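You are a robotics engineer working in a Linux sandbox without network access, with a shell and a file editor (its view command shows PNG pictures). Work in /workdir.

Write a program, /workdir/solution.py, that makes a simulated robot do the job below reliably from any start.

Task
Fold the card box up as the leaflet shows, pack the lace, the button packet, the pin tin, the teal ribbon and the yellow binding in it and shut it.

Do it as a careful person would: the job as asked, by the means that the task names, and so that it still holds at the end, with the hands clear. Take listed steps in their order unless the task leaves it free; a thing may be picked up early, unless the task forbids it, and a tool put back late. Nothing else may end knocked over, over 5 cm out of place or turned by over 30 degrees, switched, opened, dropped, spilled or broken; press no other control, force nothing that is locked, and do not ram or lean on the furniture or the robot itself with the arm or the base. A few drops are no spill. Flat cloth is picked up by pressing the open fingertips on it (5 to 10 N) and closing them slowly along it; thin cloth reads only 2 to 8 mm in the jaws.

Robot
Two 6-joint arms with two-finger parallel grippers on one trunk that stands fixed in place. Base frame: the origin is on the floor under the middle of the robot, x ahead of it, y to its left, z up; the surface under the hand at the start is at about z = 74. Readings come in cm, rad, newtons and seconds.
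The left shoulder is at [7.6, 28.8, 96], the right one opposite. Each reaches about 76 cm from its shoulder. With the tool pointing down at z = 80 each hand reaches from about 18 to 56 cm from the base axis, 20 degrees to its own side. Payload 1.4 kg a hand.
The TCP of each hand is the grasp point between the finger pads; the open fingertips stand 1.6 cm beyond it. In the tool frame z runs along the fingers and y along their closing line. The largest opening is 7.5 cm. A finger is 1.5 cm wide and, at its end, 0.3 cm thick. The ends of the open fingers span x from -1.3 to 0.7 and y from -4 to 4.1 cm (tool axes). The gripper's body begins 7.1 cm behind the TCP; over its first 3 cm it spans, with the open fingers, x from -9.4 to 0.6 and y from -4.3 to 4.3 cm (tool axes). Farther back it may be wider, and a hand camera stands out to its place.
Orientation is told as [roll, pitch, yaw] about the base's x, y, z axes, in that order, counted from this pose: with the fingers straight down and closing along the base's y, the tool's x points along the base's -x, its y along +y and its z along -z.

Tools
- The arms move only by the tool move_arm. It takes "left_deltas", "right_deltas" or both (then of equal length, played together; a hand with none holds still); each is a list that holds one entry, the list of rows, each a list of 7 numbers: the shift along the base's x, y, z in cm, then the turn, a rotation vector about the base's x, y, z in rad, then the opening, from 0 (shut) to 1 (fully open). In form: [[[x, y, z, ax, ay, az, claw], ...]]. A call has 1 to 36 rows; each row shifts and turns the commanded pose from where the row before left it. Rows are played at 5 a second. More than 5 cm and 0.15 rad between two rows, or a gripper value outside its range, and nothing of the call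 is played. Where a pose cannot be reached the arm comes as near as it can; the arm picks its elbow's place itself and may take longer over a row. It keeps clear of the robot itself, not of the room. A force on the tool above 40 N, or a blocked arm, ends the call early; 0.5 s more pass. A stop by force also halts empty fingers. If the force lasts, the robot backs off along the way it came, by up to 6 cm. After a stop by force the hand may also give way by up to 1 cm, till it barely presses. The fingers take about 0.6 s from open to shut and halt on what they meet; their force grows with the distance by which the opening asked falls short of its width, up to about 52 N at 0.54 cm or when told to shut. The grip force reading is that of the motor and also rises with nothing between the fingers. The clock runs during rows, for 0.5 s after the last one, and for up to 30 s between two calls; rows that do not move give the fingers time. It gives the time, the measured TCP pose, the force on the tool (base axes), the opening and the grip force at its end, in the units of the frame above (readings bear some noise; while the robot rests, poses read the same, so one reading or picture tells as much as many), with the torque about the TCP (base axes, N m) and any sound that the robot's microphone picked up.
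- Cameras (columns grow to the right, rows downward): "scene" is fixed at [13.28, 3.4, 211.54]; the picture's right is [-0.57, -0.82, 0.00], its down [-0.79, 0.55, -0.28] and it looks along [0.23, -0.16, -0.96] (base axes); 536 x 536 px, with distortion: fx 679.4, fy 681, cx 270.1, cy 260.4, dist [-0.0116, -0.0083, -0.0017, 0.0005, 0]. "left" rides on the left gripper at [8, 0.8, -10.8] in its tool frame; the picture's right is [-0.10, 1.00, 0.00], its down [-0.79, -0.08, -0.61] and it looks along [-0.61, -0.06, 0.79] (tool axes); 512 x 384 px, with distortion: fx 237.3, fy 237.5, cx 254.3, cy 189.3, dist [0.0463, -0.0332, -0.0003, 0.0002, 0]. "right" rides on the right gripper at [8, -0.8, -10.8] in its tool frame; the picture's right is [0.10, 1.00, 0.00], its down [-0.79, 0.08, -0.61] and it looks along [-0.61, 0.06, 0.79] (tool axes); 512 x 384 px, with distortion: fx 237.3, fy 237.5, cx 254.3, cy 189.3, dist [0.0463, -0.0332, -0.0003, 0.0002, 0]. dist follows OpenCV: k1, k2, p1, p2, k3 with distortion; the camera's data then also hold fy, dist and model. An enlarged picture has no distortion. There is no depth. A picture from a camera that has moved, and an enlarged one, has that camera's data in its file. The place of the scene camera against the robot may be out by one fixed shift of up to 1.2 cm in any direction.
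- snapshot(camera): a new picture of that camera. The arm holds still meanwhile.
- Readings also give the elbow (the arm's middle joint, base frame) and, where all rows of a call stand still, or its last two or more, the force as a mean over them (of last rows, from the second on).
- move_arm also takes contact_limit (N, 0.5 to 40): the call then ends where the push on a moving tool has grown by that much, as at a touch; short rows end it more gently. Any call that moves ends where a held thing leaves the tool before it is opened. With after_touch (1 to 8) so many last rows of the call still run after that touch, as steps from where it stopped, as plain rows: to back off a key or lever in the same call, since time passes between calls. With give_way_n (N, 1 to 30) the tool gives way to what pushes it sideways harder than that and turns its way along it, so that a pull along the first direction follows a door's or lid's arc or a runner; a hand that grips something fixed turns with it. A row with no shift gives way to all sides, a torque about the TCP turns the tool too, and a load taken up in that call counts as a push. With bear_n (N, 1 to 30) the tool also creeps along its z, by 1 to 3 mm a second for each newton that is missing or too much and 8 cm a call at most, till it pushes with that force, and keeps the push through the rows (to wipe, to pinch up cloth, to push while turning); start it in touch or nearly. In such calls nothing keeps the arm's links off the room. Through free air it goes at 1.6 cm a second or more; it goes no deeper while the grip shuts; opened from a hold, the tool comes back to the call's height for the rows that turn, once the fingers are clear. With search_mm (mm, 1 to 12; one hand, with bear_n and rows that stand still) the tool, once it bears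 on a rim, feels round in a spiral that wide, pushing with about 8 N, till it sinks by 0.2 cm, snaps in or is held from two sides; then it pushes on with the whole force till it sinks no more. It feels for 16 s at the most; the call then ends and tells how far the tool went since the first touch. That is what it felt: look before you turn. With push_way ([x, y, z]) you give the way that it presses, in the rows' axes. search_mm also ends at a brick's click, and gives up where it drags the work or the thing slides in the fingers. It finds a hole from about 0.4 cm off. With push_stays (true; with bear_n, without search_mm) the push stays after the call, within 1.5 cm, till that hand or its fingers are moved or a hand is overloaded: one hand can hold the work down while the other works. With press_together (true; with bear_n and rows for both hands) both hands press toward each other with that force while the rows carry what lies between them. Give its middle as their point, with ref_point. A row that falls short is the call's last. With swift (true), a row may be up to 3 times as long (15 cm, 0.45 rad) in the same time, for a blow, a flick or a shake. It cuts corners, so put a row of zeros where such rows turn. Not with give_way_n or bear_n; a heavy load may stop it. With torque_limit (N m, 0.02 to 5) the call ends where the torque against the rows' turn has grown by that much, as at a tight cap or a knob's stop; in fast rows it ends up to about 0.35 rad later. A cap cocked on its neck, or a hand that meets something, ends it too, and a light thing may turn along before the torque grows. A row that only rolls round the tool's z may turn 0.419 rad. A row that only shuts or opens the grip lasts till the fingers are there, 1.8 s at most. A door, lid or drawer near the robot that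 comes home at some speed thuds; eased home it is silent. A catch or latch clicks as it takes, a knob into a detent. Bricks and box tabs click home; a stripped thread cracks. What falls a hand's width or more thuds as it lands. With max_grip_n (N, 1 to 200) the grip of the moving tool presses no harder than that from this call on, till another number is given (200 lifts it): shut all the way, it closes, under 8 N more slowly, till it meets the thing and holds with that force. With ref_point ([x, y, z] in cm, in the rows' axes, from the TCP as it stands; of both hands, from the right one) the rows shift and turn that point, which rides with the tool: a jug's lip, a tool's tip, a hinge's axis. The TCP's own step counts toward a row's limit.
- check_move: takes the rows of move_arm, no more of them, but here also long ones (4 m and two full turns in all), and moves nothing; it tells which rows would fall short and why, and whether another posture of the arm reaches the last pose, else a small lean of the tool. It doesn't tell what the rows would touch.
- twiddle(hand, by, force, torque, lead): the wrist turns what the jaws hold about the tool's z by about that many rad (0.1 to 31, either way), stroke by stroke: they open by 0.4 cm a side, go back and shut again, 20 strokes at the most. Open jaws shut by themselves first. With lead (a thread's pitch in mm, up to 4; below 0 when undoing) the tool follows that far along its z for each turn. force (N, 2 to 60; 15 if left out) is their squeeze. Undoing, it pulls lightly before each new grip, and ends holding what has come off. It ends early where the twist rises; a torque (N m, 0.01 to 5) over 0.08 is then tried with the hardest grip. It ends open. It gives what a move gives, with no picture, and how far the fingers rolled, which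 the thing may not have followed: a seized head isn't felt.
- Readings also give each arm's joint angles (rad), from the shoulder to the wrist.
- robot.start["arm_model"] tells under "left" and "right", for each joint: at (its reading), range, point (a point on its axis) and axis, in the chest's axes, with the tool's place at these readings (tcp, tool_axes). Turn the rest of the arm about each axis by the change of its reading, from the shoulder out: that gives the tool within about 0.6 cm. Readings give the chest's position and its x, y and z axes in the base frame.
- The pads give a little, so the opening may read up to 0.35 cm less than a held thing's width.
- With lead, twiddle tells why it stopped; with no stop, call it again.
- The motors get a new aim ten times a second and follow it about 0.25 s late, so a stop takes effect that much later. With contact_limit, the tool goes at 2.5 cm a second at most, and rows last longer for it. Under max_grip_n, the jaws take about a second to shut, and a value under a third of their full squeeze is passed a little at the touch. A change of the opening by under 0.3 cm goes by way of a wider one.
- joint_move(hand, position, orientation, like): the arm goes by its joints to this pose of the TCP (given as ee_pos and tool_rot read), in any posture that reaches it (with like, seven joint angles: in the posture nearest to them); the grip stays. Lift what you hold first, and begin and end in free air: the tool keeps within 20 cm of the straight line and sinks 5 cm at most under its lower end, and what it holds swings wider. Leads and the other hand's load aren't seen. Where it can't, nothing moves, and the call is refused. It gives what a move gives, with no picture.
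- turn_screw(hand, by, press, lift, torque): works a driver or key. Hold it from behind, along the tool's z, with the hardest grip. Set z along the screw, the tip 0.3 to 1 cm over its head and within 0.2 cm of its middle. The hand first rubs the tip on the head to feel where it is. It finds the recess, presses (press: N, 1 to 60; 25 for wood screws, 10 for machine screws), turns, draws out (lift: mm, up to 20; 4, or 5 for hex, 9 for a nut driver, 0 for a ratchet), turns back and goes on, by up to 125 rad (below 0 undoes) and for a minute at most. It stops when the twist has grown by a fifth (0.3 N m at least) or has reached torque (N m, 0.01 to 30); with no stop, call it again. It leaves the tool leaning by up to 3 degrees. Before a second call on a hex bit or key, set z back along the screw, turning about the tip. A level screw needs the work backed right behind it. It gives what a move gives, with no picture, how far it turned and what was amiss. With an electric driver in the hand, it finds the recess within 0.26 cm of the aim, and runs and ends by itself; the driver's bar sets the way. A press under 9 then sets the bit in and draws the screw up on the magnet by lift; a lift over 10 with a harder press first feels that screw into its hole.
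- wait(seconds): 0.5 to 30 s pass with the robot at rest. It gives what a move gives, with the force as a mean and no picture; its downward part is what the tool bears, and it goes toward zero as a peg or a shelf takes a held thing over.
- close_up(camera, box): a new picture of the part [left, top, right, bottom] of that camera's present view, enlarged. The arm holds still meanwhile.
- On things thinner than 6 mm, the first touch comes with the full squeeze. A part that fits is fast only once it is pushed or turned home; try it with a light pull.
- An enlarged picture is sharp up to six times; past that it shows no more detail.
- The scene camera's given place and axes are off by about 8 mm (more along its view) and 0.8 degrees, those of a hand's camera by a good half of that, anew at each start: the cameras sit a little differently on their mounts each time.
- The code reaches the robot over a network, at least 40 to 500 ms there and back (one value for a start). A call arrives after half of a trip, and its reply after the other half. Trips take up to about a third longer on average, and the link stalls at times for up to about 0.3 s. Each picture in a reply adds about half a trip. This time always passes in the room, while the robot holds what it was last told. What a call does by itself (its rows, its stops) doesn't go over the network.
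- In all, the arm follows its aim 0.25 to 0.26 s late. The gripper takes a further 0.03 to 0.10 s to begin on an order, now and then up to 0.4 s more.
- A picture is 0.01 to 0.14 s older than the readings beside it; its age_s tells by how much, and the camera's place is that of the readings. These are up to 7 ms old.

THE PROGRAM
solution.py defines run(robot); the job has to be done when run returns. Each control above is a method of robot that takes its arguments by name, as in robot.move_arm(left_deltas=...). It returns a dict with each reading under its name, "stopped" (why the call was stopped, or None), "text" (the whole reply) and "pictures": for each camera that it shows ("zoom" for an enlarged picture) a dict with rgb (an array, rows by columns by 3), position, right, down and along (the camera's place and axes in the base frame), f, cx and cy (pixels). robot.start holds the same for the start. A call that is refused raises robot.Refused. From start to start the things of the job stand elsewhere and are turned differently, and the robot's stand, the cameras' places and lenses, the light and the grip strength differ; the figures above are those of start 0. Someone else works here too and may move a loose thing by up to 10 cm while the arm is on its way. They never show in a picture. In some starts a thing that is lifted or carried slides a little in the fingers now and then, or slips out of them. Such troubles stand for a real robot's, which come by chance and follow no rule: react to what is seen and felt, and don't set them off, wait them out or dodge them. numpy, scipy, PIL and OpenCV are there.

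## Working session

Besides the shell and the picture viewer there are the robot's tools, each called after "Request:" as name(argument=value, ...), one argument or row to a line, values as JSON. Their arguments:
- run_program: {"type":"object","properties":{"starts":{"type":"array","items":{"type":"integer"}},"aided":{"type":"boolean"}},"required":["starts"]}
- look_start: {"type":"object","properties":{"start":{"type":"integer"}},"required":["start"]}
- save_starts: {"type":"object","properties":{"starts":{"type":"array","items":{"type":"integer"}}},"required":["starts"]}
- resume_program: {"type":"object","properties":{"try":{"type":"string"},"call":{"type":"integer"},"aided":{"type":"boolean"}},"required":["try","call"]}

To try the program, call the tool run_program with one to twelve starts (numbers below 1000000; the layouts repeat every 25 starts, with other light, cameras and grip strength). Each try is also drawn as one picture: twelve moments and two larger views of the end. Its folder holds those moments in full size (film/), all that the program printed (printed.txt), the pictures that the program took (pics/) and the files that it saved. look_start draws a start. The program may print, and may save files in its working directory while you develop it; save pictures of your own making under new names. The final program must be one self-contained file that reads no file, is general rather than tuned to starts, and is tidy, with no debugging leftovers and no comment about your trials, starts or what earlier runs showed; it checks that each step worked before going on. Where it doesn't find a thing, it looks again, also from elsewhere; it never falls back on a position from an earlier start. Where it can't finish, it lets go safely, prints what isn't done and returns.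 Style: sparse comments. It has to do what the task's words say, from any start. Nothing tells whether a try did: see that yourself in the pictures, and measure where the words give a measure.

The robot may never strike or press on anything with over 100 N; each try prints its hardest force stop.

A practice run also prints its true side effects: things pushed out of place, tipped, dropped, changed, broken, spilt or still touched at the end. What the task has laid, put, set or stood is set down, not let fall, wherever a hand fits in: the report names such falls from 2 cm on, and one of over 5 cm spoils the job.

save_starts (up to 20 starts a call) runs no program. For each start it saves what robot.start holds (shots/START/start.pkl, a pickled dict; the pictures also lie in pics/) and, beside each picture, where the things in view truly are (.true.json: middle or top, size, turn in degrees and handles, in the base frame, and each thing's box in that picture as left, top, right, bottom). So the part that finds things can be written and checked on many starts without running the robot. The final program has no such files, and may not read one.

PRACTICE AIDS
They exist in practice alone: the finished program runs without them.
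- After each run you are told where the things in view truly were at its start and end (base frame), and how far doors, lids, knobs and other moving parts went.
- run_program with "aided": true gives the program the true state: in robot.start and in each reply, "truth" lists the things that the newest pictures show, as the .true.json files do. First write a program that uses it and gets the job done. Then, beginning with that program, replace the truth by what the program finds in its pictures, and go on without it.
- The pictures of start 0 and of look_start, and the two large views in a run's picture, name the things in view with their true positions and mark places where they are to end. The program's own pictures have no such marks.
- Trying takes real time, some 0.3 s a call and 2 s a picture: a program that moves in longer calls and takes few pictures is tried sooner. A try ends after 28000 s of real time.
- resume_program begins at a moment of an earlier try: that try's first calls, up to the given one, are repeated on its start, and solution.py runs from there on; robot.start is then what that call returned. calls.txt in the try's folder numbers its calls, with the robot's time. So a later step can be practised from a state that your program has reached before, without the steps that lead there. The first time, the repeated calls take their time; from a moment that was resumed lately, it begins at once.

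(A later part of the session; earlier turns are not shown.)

```bash
cd /workdir; ls; ls src dev; wc -l src/* dev/*.py; cat src/a_arm.py
```

```text
__pycache__
dev
pics
runs
shots
solution.py
src
start0
dev:
e1.py
e2.py
e3.py
e4.py
e5.py
e6.py
e7.py
e8.py
e9.py
f1.py
geo.py
ik.py
last.sh
leaf.py
mk.sh
pinch.py
rect.py
servo.py
sheet.py
stiff.py
top.py
x_core.py
x_dev.py

src:
a_arm.py
b_box.py
d_fold.py
z_dev.py
  271 src/a_arm.py
   79 src/b_box.py
  141 src/d_fold.py
   55 src/z_dev.py
   23 dev/e1.py
   34 dev/e2.py
   32 dev/e3.py
   34 dev/e4.py
   24 dev/e5.py
   28 dev/e6.py
   33 dev/e7.py
   44 dev/e8.py
   28 dev/e9.py
   14 dev/f1.py
   18 dev/geo.py
   21 dev/ik.py
   21 dev/leaf.py
   33 dev/pinch.py
   10 dev/rect.py
   36 dev/servo.py
   15 dev/sheet.py
   20 dev/stiff.py
   15 dev/top.py
  135 dev/x_core.py
   52 dev/x_dev.py
 1216 total
import itertools

import cv2
import numpy as np
from scipy.spatial.transform import Rotation

X, Y, Z = np.eye(3)
DOWN = np.diag([-1.0, 1.0, -1.0])
OPEN = 7.5
JOINT_STIFFNESS = np.array([8000.0, 8000, 8000, 1000, 1000, 1000])  # N cm per rad
rad, deg, norm = np.radians, np.degrees, np.linalg.norm


class Trouble(Exception):
    pass


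def vec(*a):
    return np.array(a, float)


def unit(v):
    return np.asarray(v, float) / norm(v)


def sin(a):
    return np.sin(rad(a))


def cos(a):
    return np.cos(rad(a))


def wrap(a, period=360):
    return (a + period / 2) % period - period / 2


def rot(v):
    return cv2.Rodrigues(np.asarray(v, float))[0]


def turn(axis, angle):
    return rot(np.asarray(axis, float) * rad(angle))


def rotvec(R):
    return Rotation.from_matrix(R).as_rotvec()


def heading(a):
    return vec(cos(a), sin(a), 0)


def bearing(v):
    return deg(np.arctan2(v[1], v[0]))


def attitude(camera, toward=0.0, lean=0.0):
    """Fingers down, the camera on the side `camera`, the wrist then leaned over to the side `toward`."""
    return turn(np.cross(Z, heading(toward)), lean) @ turn(Z, camera - 180) @ DOWN


class Pose:
    """TCP place, tool axes and the opening in cm."""

    def __init__(self, p, R, w=0.0):
        self.p, self.R, self.w = np.asarray(p, float), R, w

    @classmethod
    def placing(cls, point, at, R, w=0.0):
        return cls(at - R @ point, R, w)

    def at(self, point):
        return self.p + np.asarray(point, float) @ self.R.T

    def shifted(self, d):
        return Pose(self.p + d, self.R, self.w)

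    def opened(self, w):
        return Pose(self.p, self.R, w)

    def toward(self, other, t):
        return Pose(self.p + t * (other.p - self.p), rot(t * rotvec(other.R @ self.R.T)) @ self.R,
                    self.w + t * (other.w - self.w))


def finger_points(w, depths=(0.0, 1.5, 3.0)):
    """Corners of both fingers' cross sections at these distances from their ends, in the tool frame."""
    return np.array([(x, s * (w / 2 + y), 1.6 - d) for d in depths for s in (-1, 1)
                     for x in (0.6, -0.5 - d) for y in (0, 0.3 + 0.34 * d)])


class Arm:
    def __init__(self, name, start):
        self.name, self.sign = name, 1.0 if name == 'right' else -1.0
        model, chest = start['arm_model'][name], np.array(start['chest position'])
        self.live = [0, 1, 3, 4, 5, 6]
        self.home, self.limits = np.array(model['at'])[self.live], np.array(model['range'])[self.live]
        self.points = np.array(model['point'])[self.live] + chest
        self.axes = np.array([unit(model['axis'][i]) for i in self.live])
        self.tcp = np.array(model['tcp']) + chest
        self.tool = Rotation.from_matrix(np.array(model['tool_axes']).T).as_matrix()
        tcp, _, pts, _ = self.forward(np.zeros(6))
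        self.foot = vec(*pts[0, :2], pts[1, 2])
        self.offset, self.upper = pts[1, 0] - pts[0, 0], pts[2, 2] - pts[1, 2]
        fore = pts[3] - pts[2]
        self.fore, self.crank = norm(fore[::2]), np.arctan2(-fore[0], fore[2])
        self.wrist = pts[4, 2] - pts[3, 2]
        self.hand = vec(tcp[0] - pts[5, 0], 0, abs(tcp[1] - pts[0, 1]))
        self.error = np.zeros(6)  # true joint angles less their readings
        self.read(start)
        self.sent = self.reading

    def read(self, reply):
        R = Rotation.from_euler('xyz', reply[self.name + '_tool_rot']).as_matrix() @ DOWN
        self.reading = Pose(reply[self.name + '_ee_pos'], R, reply[self.name + '_gripper_width'])
        self.q = self.inverse(self.reading)[0]
        self.width = self.reading.w

    def forward(self, q):
        R, t, pts, axes = np.eye(3), np.zeros(3), [], []
        for p, a, d in zip(self.points, self.axes, q - self.home):
            pts.append(R @ p + t)
            axes.append(R @ a)
            S = rot(a * d)
            t, R = t + R @ (p - S @ p), R @ S
        return R @ self.tcp + t, R @ self.tool, np.array(pts), np.array(axes)

    def inverse(self, pose):
        """Joint angles for a pose, and how far (about cm) it is from the arm's limits."""
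        z = pose.R[:, 2]
        w = pose.p - pose.R @ self.hand - self.foot
        azimuth = np.arctan2(w[1], w[0])
        out = vec(np.cos(azimuth), np.sin(azimuth), 0)
        pitch = np.arctan2(z @ out, z[2]) % (2 * np.pi)
        r, up = w @ out - self.offset - self.wrist * np.sin(pitch), w[2] - self.wrist * np.cos(pitch)
        d, a, b = np.hypot(r, up), self.upper, self.fore
        bend = np.arccos(np.clip((d * d - a * a - b * b) / (2 * a * b), -1, 1))
        q2, q3 = np.arctan2(r, up) - np.arctan2(b * np.sin(bend), a + b * np.cos(bend)), bend + self.crank
        x0 = np.cos(pitch) * out - np.sin(pitch) * Z
        swing = np.arccos(np.clip(self.sign * (z[1] * out[0] - z[0] * out[1]), -1, 1))
        roll = self.sign * np.arctan2(-x0 @ pose.R[:, 1], x0 @ pose.R[:, 0])
        q = vec(self.sign * azimuth, q2, q3, pitch - q2 - q3, swing, roll)
        return q, min(a + b - d, 20 * np.minimum(q - self.limits[:, 0], self.limits[:, 1] - q).min())

    def slack(self, pose):
        return self.inverse(pose)[1]

    def posed(self, q, w):
        return Pose(*self.forward(q)[:2], w)

    @property
    def pose(self):
        return self.posed(self.q + self.error, self.width)

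    def give(self, pose, force, point):
        """How far the soft joints yield while this point of the tool exerts the force."""
        _, _, pts, axes = self.forward(self.inverse(pose)[0])
        return np.cross(axes, pose.at(point) - pts) @ force / JOINT_STIFFNESS

    def lag(self):
        return self.inverse(self.sent)[0] - self.q

    def felt(self, point):
        """The force that this point of the tool exerts, judged by the joints' lag."""
        p, R, pts, axes = self.forward(self.q)
        root = np.sqrt(JOINT_STIFFNESS)
        return np.linalg.lstsq(np.cross(axes, p + R @ point - pts) / root[:, None], self.lag() * root, rcond=None)[0]

    def order(self, pose, give=0.0):
        return self.posed(self.inverse(pose)[0] - self.error + give, pose.w)

    def bulk(self, pose):
        """Spheres round the hand and forearm: centres and radii."""
        _, _, pts, axes = self.forward(self.inverse(pose)[0])
        y = pose.w / 2
        hand = pose.at([(0, y, 0), (0, -y, 0), (-2, y, -4), (-2, -y, -4), (-4.4, 0, -9.5), (-4.4, 0, -16),
                        (3, 0, -12), (8, 0, -11.5)])
        return (np.vstack([hand, np.linspace(pts[3], pts[2], 4)]),
                vec(1.5, 1.5, 3.2, 3.2, 6.2, 5, 1.5, 2.6, 5, 4.2, 4.2, 4.2))


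def gap(a, b):
    return (norm(a[0][:, None] - b[0], axis=2) - a[1][:, None] - b[1]).min()


class Rig:
    def __init__(self, robot):
        self.robot, self.reply = robot, robot.start
        self.left, self.right = self.arms = Arm('left', robot.start), Arm('right', robot.start)

    def other(self, arm):
        return self.left if arm is self.right else self.right

    def note(self, reply):
        if 'left_ee_pos' in reply:
            self.reply = reply
            for arm in self.arms:
                arm.read(reply)
        return reply

    def send(self, arm, orders, step=2.0, swing=0.12, hold=0, **options):
        """Plays straight lines through these orders; False if the robot stopped or fell short."""
        rows, last = [], arm.sent
        for to in orders:
            n = max(1, int(np.ceil(max(norm(to.p - last.p) / step, norm(rotvec(to.R @ last.R.T)) / swing))))
            rows += [last.toward(to, (k + 1) / n) for k in range(n)]
            last = to
        if options.pop('snap', False):
            rows = [r.opened(last.w) for r in rows]
        rows += [last] * hold
        for i in range(0, len(rows), 36):
            deltas = []
            for row in rows[i:i + 36]:
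                deltas.append([*map(float, row.p - arm.sent.p), *map(float, rotvec(row.R @ arm.sent.R.T)),
                               float(np.clip(row.w / OPEN, 0, 1))])
                arm.sent = row
            reply = self.note(self.robot.move_arm(**{arm.name + '_deltas': [deltas]}, **options))
            if reply['stopped'] or 'as far as' in reply['text'] or 'would meet' in reply['text']:
                arm.sent = arm.reading.opened(arm.sent.w)
                return False
        return True

    def go(self, arm, *poses, **options):
        return self.send(arm, [arm.order(p) for p in poses], **options)

    def travel(self, arm, goal, height):
        """Rises to the height, goes by the joints to above the goal and comes down to it."""
        def above(pose):
            return pose.shifted(Z * max(0, height - pose.at(finger_points(pose.w))[:, 2].min()))
        here = arm.pose.opened(arm.sent.w)
        qa, qb = arm.inverse(above(here))[0], arm.inverse(above(goal))[0]
        n = int(np.abs(qb - qa).max() / 0.2) + 1
        way = [above(arm.posed(qa + (qb - qa) * k / n, goal.w if k else here.w)) for k in range(n + 1)]
        return self.go(arm, *way, goal, step=3.5, swing=0.14, snap=True)

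    def settle(self, arm, pose, rounds=2):
        """Takes up the joints' friction, so that the hand truly stands at the pose."""
        for _ in range(rounds):
            if norm(arm.pose.p - pose.p) < 0.15:
                break
            self.send(arm, [arm.order(pose, 0.8 * arm.lag())])

    def touch(self, arm, pose, point, depth=1.8):
        """Lowers the hand until it bears lightly on what lies under the point; gives the pose there."""
        self.go(arm, pose.shifted(0.5 * Z), step=1.0)
        for down in np.arange(0.3, depth, 0.45):
            before = arm.pose.at(point)[2]
            self.go(arm, pose.shifted(-down * Z), step=0.4)
            if before - arm.pose.at(point)[2] < 0.15:
                break
        return arm.pose.opened(pose.w)

    def bear(self, arm, pose, point, force, **options):
        sunk = pose.shifted(0.015 * force[2] * Z)
        return self.send(arm, [arm.order(sunk, arm.give(pose, force, point))], step=0.8, swing=0.05, **options)

    def let_up(self, arm, by=3.0):
        here = arm.pose.opened(arm.sent.w)
        self.go(arm, here.shifted(0.5 * Z), here.shifted(by * Z), step=1.2, swing=0.06)

    def follow(self, arm, steps, gain=0.5):
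        """Leads the hand through (pose, point, expected force), making up for what it falls behind."""
        extra = np.zeros(6)
        for pose, point, force in steps:
            give = arm.give(pose, force, point)
            if not self.send(arm, [arm.order(pose, give + extra)], step=1.0, swing=0.06):
                return False
            extra += gain * (arm.lag() - give - extra)
            trace(arm, point)
        return True
```

```bash
cd /workdir; cat src/b_box.py src/d_fold.py src/z_dev.py dev/f1.py dev/last.sh dev/mk.sh dev/sheet.py
```

```text
THICK = 0.3


def mirrored(half):
    return half + [(-u, v) for u, v in half[::-1]]


def blank():
    """name: parent, a point on the crease, the way out from it, outline; (u, v) in cm from the base's middle."""
    panels = {
        'base': (None, (0, 0), (1, 0), mirrored([(9.15, -8.15), (9.15, 8.15)])),
        'front': ('base', (0, -8.15), (0, -1), mirrored([(9.2, -12.96), (9.2, -8.15)])),
        'top': ('front', (0, -12.96), (0, -1), mirrored([(8.8, -13.63), (8.8, -12.96)])),
        'inner': ('top', (0, -13.63), (0, -1), mirrored([(3.3, -18.15), (3.55, -18.45), (6.55, -18.45),
                                                         (6.8, -18.15), (8.6, -18.15), (8.8, -13.63)])),
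        'back': ('base', (0, 8.15), (0, 1), mirrored([(9.15, 8.15), (9.15, 12.96)])),
        'lid': ('back', (0, 12.96), (0, 1), mirrored([(8.7, 12.96), (8.7, 28.25)])),
        'flap': ('lid', (0, 28.25), (0, 1), mirrored([(8.1, 28.25), (7.05, 32.2)])),
    }
    for name, s in (('near', -1), ('far', 1)):
        def side(points):
            return [(s * u, v) for u, v in points[::s]]
        wall = name + ' wall'
        panels[wall] = ('base', (9.15 * s, 0), (s, 0), side([(9.15, -7.85), (13.95, -7.85), (13.95, 7.85), (9.15, 7.85)]))
        panels[name + ' front ear'] = (wall, (9.35 * s, -7.83), (0, -1), side(
            [(9.35, -13.75), (12.75, -13.75), (13.75, -11.75), (13.75, -7.83), (9.35, -7.83)]))
        panels[name + ' back ear'] = (wall, (9.35 * s, 7.83), (0, 1), side(
            [(9.35, 7.83), (13.75, 7.83), (13.75, 11.3), (12.75, 13.3), (9.35, 13.3)]))
        panels[name + ' wing'] = ('lid', (8.7 * s, 20.6), (s, 0), side(
            [(8.7, 13.6), (9.4, 13.7), (10.2, 14.2), (11.2, 15.3), (12.0, 16.6), (12.65, 18.0), (12.65, 26.0), (8.7, 27.5)]))
    return panels


PANELS = blank()


class Box:
    def __init__(self, origin, yaw):
        self.origin, self.yaw = np.asarray(origin, float), yaw
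        self.angle = dict.fromkeys(PANELS, 0.0)

    @property
    def R(self):
        return turn(Z, self.yaw)

    def at(self, u, v, z=0.0):
        return self.origin + self.R @ (u, v, z)

    def local(self, p):
        return (p - self.origin) @ self.R

    def frame(self, name, angles=None):
        """R, t that take the flat blank's (u, v, height over the card's middle) to where this panel is."""
        parent, hinge, out, _ = PANELS[name]
        if parent is None:
            return self.R, self.origin + Z * THICK / 2
        R, t = self.frame(parent, angles)
        S = turn(np.cross((*out, 0), Z), (angles or {}).get(name, self.angle[name]))
        hinge = vec(*hinge, 0)
        return R @ S, t + R @ (hinge - S @ hinge)

    def crease(self, name):
        """A point on the panel's crease, the way the unfolded panel points, and the way it first moves."""
        parent, hinge, out, _ = PANELS[name]
        R, t = self.frame(parent)
        return R @ (*hinge, 0) + t, R @ (*out, 0), R @ Z

    def clearance(self, points, skip=()):
        """How far these points stay from the panels that stand up."""
        least = 9.0
        for name, (_, _, _, outline) in PANELS.items():
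            R, t = self.frame(name)
            outline = np.c_[outline, np.zeros(len(outline))]
            if name not in skip and (outline @ R[2] + t[2]).max() > self.origin[2] + 1:
                p = (points - t) @ R
                least = min(least, norm(p - np.clip(p, outline.min(0), outline.max(0)), axis=1).min())
        return least


HOLD_FORCE = 22.0


def lowest(R, y=0.0):
    """The corner of a fingertip that comes lowest."""
    return vec(0.55 * np.clip(-R[2, 0] / 0.1, -1, 1), y, 1.6)


def hand_points(pose):
    return pose.at(finger_points(pose.w, np.arange(0, 8, 0.7)))


class Crease:
    """A crease that lies on the table, seen along it: x runs inward from it, z up."""

    def __init__(self, box, name, along, camera, lean, reach):
        point, self.out, _ = box.crease(name)
        self.axis = np.cross(self.out, Z)
        self.point, self.camera, self.lean, self.reach = point + along * self.axis, camera, lean, reach

    def at(self, x, z):
        return self.point - x * self.out + z * Z

    def axes(self, roll):
        """Fingers closing across the crease; a positive roll lifts the outer one."""
        return turn(self.axis, roll) @ attitude(bearing(self.camera * self.axis), bearing(self.camera * self.axis), self.lean)

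    def tip(self, outer, w):
        R = self.axes(0)
        return lowest(R, outer * np.sign(R[:, 1] @ self.out) * w / 2)

    def pose(self, outer, x, z, roll, w):
        return Pose.placing(self.tip(outer, w), self.at(x, z), self.axes(roll), w)

    def arc(self, a, effort=1.0):
        """The outer finger behind the panel at the angle a: pose, fingertip and force."""
        r = self.reach - np.interp(a, [10, 45, 75, 110, 140], [0, 0.5, 1.3, 1.4, 0.9])
        x, z = -r * cos(a) - 0.15 * sin(a), r * sin(a) - np.interp(a, [10, 45, 75], [0.6, 0.6, 0])
        normal, along = -self.out * sin(a) + Z * cos(a), -self.out * cos(a) - Z * sin(a)
        force = np.interp(a, [10, 25, 60, 150], [6, 17, 20, 26]) / (self.reach - 0.5) * normal
        force += np.interp(a, [10, 25, 60], [5, 4, 0]) * along
        return self.pose(1, x, z, np.interp(a, [30, 90], [-8, 0]), 3.5), self.tip(1, 3.5), effort * force

    def pinch(self, roll, x=None):
        """The inner fingertip on the card and the outer pad on the panel's edge: pose and fingertip."""
        x = OPEN - self.reach if x is None else x
        w = x * cos(roll) + np.sqrt(self.reach ** 2 - (x * sin(roll)) ** 2)
        return self.pose(-1, x, 0.15 + 0.3 * max(0, sin(roll)), roll, w), self.tip(-1, w)


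class Folder:
    def __init__(self, rig, box):
        self.rig, self.box = rig, box

    def holds(self, arm, spots):
        """Ways to pin the card down with the shut fingers: (merit, pose)."""
        ways = []
        for spot in spots:
            home = bearing(arm.foot - spot)
            for camera, toward, lean in itertools.product((-50, 0, 50), (-60, -30, 0, 30), (15, 28, 40)):
                R = attitude(home + arm.sign * camera, home - arm.sign * toward, lean)
                pose = Pose.placing(lowest(R), spot, R)
                slack = arm.slack(pose)
                if slack > 1 and self.box.clearance(hand_points(pose)) > 1:
                    ways.append((min(slack, 4) / 2 - abs(lean - 20) / 15 - abs(camera) / 100, pose))
        return ways

    def pair(self, works, spots, line=None):
        """The best of the works (merit, arm, key poses, plan), with a hold for the other hand."""
        best, holds = None, {}
        rated = [(merit + min(4, min(map(arm.slack, poses))) / 2, arm, poses, plan) for merit, arm, poses, plan in works
                 if min(map(arm.slack, poses)) > 0.8]
        for merit, arm, poses, plan in sorted(rated, key=lambda w: -w[0])[:40]:
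            holder = self.rig.other(arm)
            if holder not in holds:
                holds[holder] = [(m, pose, holder.bulk(pose)) for m, pose in self.holds(holder, spots)]
            bulks = [arm.bulk(pose) for pose in poses]
            swept = np.vstack([b[0] for b in bulks]), np.concatenate([b[1] for b in bulks])
            for m, pose, bulk in holds[holder]:
                room = gap(swept, bulk)
                off = 0 if line is None else abs((pose.p - poses[0].p) @ line)
                total = merit + m + min(room, 3) - off * off / 40
                if room > 0 and (best is None or total > best[0]):
                    best = total, arm, plan, pose, room
        if best is None:
            raise Trouble('the hands cannot both reach the box')
        log('pair', best[1].name, 'hold', self.box.local(best[3].p), best[3].R[:, 2], 'room %.1f merit %.1f' % (best[4], best[0]))
        return best[1:4]

    def pin(self, arm, pose):
        point = lowest(pose.R)
        self.rig.travel(arm, pose.shifted(2 * Z), self.box.origin[2] + 8)
        self.rig.bear(arm, self.rig.touch(arm, pose, point), point, -HOLD_FORCE * Z)

    def plan_fold(self, name, reach, places, spots):
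        works = []
        for arm, along, camera, lean in itertools.product(self.rig.arms, places, (-1, 1), (-15, 0, 12, 22, 32)):
            c = Crease(self.box, name, along, camera, lean, reach)
            poses = [c.pose(1, -reach - 1.2, 0, -5, OPEN), c.pinch(22)[0], c.arc(10)[0], c.arc(90)[0], c.arc(150)[0]]
            works.append((-abs(lean - 12) / 12, arm, poses, (along, camera, lean, reach)))
        return self.pair(works, spots, c.axis)

    def lift(self, arm, c, roll):
        """Gets a flat panel off the table: one fingertip stays on the card while the other rolls its edge up."""
        rig, outer = self.rig, c.tip(1, OPEN)
        start = c.pose(1, -c.reach - 1.2, -0.15, -5, OPEN)
        rig.travel(arm, start.shifted(2 * Z), self.box.origin[2] + 8)
        level = rig.touch(arm, start, outer).at(outer)[2] - start.at(outer)[2]
        trace(arm, outer, 'touch')
        edge = c.pose(1, -c.reach, level - 0.15, -5, OPEN)
        rig.send(arm, [arm.order(edge, arm.give(edge, -3.5 * c.out - 1.5 * Z, outer))], step=0.4, hold=1)
        trace(arm, outer, 'slide')
        x = (c.point - arm.pose.at(c.tip(-1, OPEN))) @ c.out

        def order(roll, force, w):
            pose, point = c.pinch(roll, x=OPEN - c.reach)
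            pose = pose.shifted((level - 0.015 * force) * Z + (OPEN - c.reach - x) * c.out)
            return arm.order(pose.opened(w), arm.give(pose, -force * Z, point))
        rig.send(arm, [order(-3, HOLD_FORCE, OPEN)], step=0.8, swing=0.05)
        trace(arm, outer, 'press')
        rig.send(arm, [order(-3, HOLD_FORCE, 0)], max_grip_n=8)
        trace(arm, c.tip(1, arm.width), 'squeeze')
        rig.send(arm, [order(r, HOLD_FORCE, 0) for r in np.linspace(0, roll, 10)], hold=1)
        trace(arm, c.tip(1, arm.width), 'rolled')
        rig.send(arm, [order(roll, HOLD_FORCE / 2, OPEN)], snap=True, max_grip_n=200)
        rig.go(arm, c.pose(-1, x, 1.2, roll, OPEN), c.pose(1, -c.reach - 1.2, 3, -5, OPEN), step=1.2, swing=0.1)
        trace(arm, outer, 'off')

    def bend(self, arm, c, rest, to):
        """Pushes a panel that stands at rest over to the angle, and lets it back gently."""
        rig = self.rig
        first, point, _ = c.arc(max(10, rest - 15))
        first = first.shifted(c.out * (1.2 if rest < 60 else 0.3))
        rig.go(arm, first.shifted(2 * Z), first, step=1.2)
        angles = [*np.linspace(rest, to, max(3, int((to - rest) / 14))), to]
        rig.follow(arm, [c.arc(a, min(1, 0.5 + (a - rest) / 30)) for a in angles])
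        back = 0.7 * to - 35
        rig.go(arm, *[c.arc(a)[0] for a in np.linspace(to - 15, back, 5)], step=1.2)
        rig.let_up(arm, 4)


np.set_printoptions(precision=2, suppress=True, linewidth=220)
def log(*a):
    with open('log.txt', 'a') as f:
        print(*a, file=f)
TRUE={'left side':'near wall','right side':'far wall','left front ear':'near front ear','right front ear':'far front ear','left back ear':'near back ear','right back ear':'far back ear','front wall':'front','wall top':'top','inner wall':'inner','back wall':'back','lid':'lid','left lid wing':'near wing','right lid wing':'far wing','lid flap':'flap'}
ABBR={'near wall':'nW','far wall':'fW','near front ear':'nF','far front ear':'fF','near back ear':'nB','far back ear':'fB','front':'F','top':'T','inner':'I','back':'B','lid':'L','near wing':'nw','far wing':'fw','flap':'fl'}
DEV={'rig':None,'true':None,'watch':[], 'seen':set()}
def truth_in(r):
    b=DEV['true']; DEV['seen']=set()
    for t in r.get('truth',[]):
        if t['name']=='card box':
            if b is None: b=DEV['true']=Box([0,0,74],0)
            b.origin=vec(t['centre'][0],t['centre'][1],74); b.yaw=t['yaw']; DEV['tilt']=(t.get('tilt'),t['centre'][2])
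    T={t['name']:t for t in r.get('truth',[])}
    for k,v in TRUE.items():
        if 'card box '+k in T and b is not None:
            b.angle[v]=T['card box '+k]['now']; DEV['seen'].add(v)
    DEV.setdefault('things',{}).update({k:v for k,v in T.items() if not k.startswith('card')})
def tstate(names=None):
    b=DEV['true']
    if b is None: return ''
    return '(%.1f %.1f %.0f%s) '%(*b.origin[:2],b.yaw,' tilt%s'%(DEV['tilt'],) if DEV['tilt'][0] else '')+' '.join('%s%.0f%s'%(ABBR[n],b.angle[n],'' if n in DEV['seen'] else '?') for n in ABBR if (n in names if names else abs(b.angle[n])>1))
def trace(arm,point,tag='  .'):
    b=DEV['true']
    if b is not None and DEV.get('verbose',1): log(tag,arm.name[0],'tip',b.local(arm.pose.at(point)),'F',arm.felt(np.asarray(point,float))@b.R,'w%.2f'%arm.width,tstate(DEV['watch']))
_note=Rig.note
def note2(self,reply):
    truth_in(reply); DEV['calls']=DEV.get('calls',0)+1
    notes=[l for l in reply['text'].split('\n') if not l.startswith(('clock','left_','right_','chest')) and 'allow a turn' not in l and 'stops so far' not in l and 'picture' not in l and l!='taken']
    if notes: log('NOTE',[n[:170] for n in notes])
    return _note(self,reply)
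Rig.note=note2
import pickle,glob
def mark(tag):
    n=DEV.get('calls',0)+DEV.get('base',0); rig=DEV['rig']; b=DEV['true']
    log('== %s call %d t%.0f'%(tag,n,rig.reply['clock']),tstate())
    pickle.dump({'arms':[(vars(a.sent),a.error) for a in rig.arms],'true':b and vars(b),'reply':{k:v for k,v in rig.reply.items() if k!='pictures'},'things':DEV.get('things'),'extra':DEV['save']() if 'save' in DEV else None},open('state%d.pkl'%n,'wb'))
def zoom(rig,uvz=(0,0,2),half=20):
    sc=DEV['scene']; p=DEV['true'].at(*uvz); d=p-sc['position']; z=d@sc['along']
    c=sc['f']*np.array([d@sc['right'],d@sc['down']])/z+[sc['cx'],sc['cy']]; w=half*sc['f']/z
    rig.note(rig.robot.close_up(camera='scene',box=[int(c[0]-w),int(c[1]-w),int(c[0]+w),int(c[1]+w)]))
def snap(rig,name): rig.note(rig.robot.snapshot(camera=name))
def dev_rig(robot,run=None,base=0):
    if run:
        S=DEV['loaded']=pickle.load(open(glob.glob('/workdir/runs/%s*/state%d.pkl'%(run,base))[0],'rb'))
        for k,v in S['reply'].items(): robot.start.setdefault(k,v)
    rig=DEV['rig']=Rig(robot); DEV['base']=base
    if run:
        for a,(s,e) in zip(rig.arms,S['arms']): a.sent=Pose(**s); a.error=e
        if S['true']: DEV['true']=Box([0,0,74],0); vars(DEV['true']).update(S['true']); DEV['tilt']=(0,0)
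        DEV['things']=S['things']
    r=rig.note(robot.snapshot(camera='scene')); DEV['scene']=r['pictures']['scene']
    return rig
def run(robot):
    rig=dev_rig(robot,'018',98); box=DEV['true']; fo=Folder(rig,box)
    rig.let_up(rig.right,6); rig.let_up(rig.left,7)
    rig.travel(rig.left,Pose(vec(33,25,90),attitude(150)),84)
    snap(rig,'scene'); mark('start')
    spots=[box.at(u,v,.3) for u in (-5,-2.5,0) for v in (-5,0,5,10)]
    arm,plan,hold=fo.plan_fold('far wall',4.8,(-5,0,5),spots); log(plan)
    c=Crease(box,'far wall',*plan); DEV['watch']=['far wall','far front ear']
    rig.travel(arm,c.pose(1,-6,6,-5,OPEN),82)
    fo.pin(rig.other(arm),hold); snap(rig,arm.name)
    fo.lift(arm,c,22); snap(rig,arm.name); mark('lifted')
    if box.angle['far wall']<6: return
    fo.bend(arm,c,box.angle['far wall'],145); snap(rig,arm.name); mark('bent')
    rig.let_up(rig.other(arm),7)
#!/bin/bash
cd /workdir; d=$(ls -d runs/* | sort -V | tail -1); cat $d/log.txt; tail -5 $d/printed.txt
#!/bin/bash
cd /workdir; cat src/[a-y]_*.py src/z_dev.py "$@" > solution.py; python3 -m py_compile solution.py
import sys,glob,cv2,numpy as np,os
run=sorted(glob.glob('/workdir/runs/*'))[-1] if len(sys.argv)<2 or sys.argv[1]=='-' else glob.glob('/workdir/runs/%s*'%sys.argv[1])[0]
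pat=sys.argv[2] if len(sys.argv)>2 else 'zoom'
cols=int(sys.argv[3]) if len(sys.argv)>3 else 4
sz=int(sys.argv[4]) if len(sys.argv)>4 else 400
f=[p for p in sorted(glob.glob(run+'/pics/*.png')) if any(k in os.path.basename(p) for k in pat.split(',')) and not os.path.basename(p).startswith('000')]
if len(sys.argv)>5: f=eval('f[%s]'%sys.argv[5])
ims=[]
for p in f:
    im=cv2.imread(p); k=sz/max(im.shape[:2]); im=cv2.resize(im,None,fx=k,fy=k,interpolation=cv2.INTER_AREA)
    o=np.zeros((sz,sz,3),np.uint8); o[:im.shape[0],:im.shape[1]]=im[:sz,:sz]
    cv2.putText(o,os.path.basename(p)[:-4],(3,14),0,.5,(0,255,255),1); ims.append(o)
while len(ims)%cols: ims.append(np.zeros((sz,sz,3),np.uint8))
cv2.imwrite('/tmp/a.png',np.vstack([np.hstack(ims[i:i+cols]) for i in range(0,len(ims),cols)]))
print(run,len(f))
```

```bash
cd /workdir; ls runs; dev/last.sh; ls runs/020*/pics | tail -20; python3 dev/sheet.py 020 left 2 512 -3:
```

```text
002_start0
003_start0
004_start11
005_start11
006_start14
007_start14
008_start14
009_start6
010_start6
011_start7
012_start7
013_start6
014_start6
015_start14
016_start14
017_start14
018_start14
019_start14
020_start14
== start call 103 t194 (40.6 -4.7 13) nW86 nF-30 nB-30
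pair left hold [-5.01 -0.81  1.75] [ 0.17  0.44 -0.88] room 3.2 merit 3.3
(-5, -1, 32, 4.8)
touch l tip [15.34  4.8   0.11] F [ 0.76 -1.03 -2.74] w7.45 (40.6 -4.6 13) fW0 fF0?
slide l tip [14.22  4.8   0.05] F [-4.08  0.41 -0.71] w7.50 (40.6 -4.6 13) fW0 fF0?
press l tip [14.57  5.21 -0.21] F [  5.86  -1.9  -23.05] w7.42 (40.6 -4.6 13) fW-0 fF0?
squeeze l tip [14.35  5.2  -0.26] F [  3.98  -1.48 -21.62] w5.57 (40.6 -4.6 13) fW0 fF0?
NOTE ['stopped in row 11 (left hand): the arm was blocked (hand on something outside); the commanded pose is now the measured one']
rolled l tip [11.55  4.94  1.49] F [0. 0. 0.] w2.66 (40.7 -4.6 12) fW0 fF0?
off l tip [14.87  5.4   2.79] F [ 0.65 -0.78 -0.17] w7.47 (40.3 -4.6 13) fW0 fF0?
== lifted call 121 t235 (40.3 -4.6 13) nW86 nF-30 nB-30
122_scene.json
122_scene.png
126_scene.json
126_scene.png
134_left.json
134_left.png
147_left.json
147_left.png
/workdir/runs/020_start14 2
```

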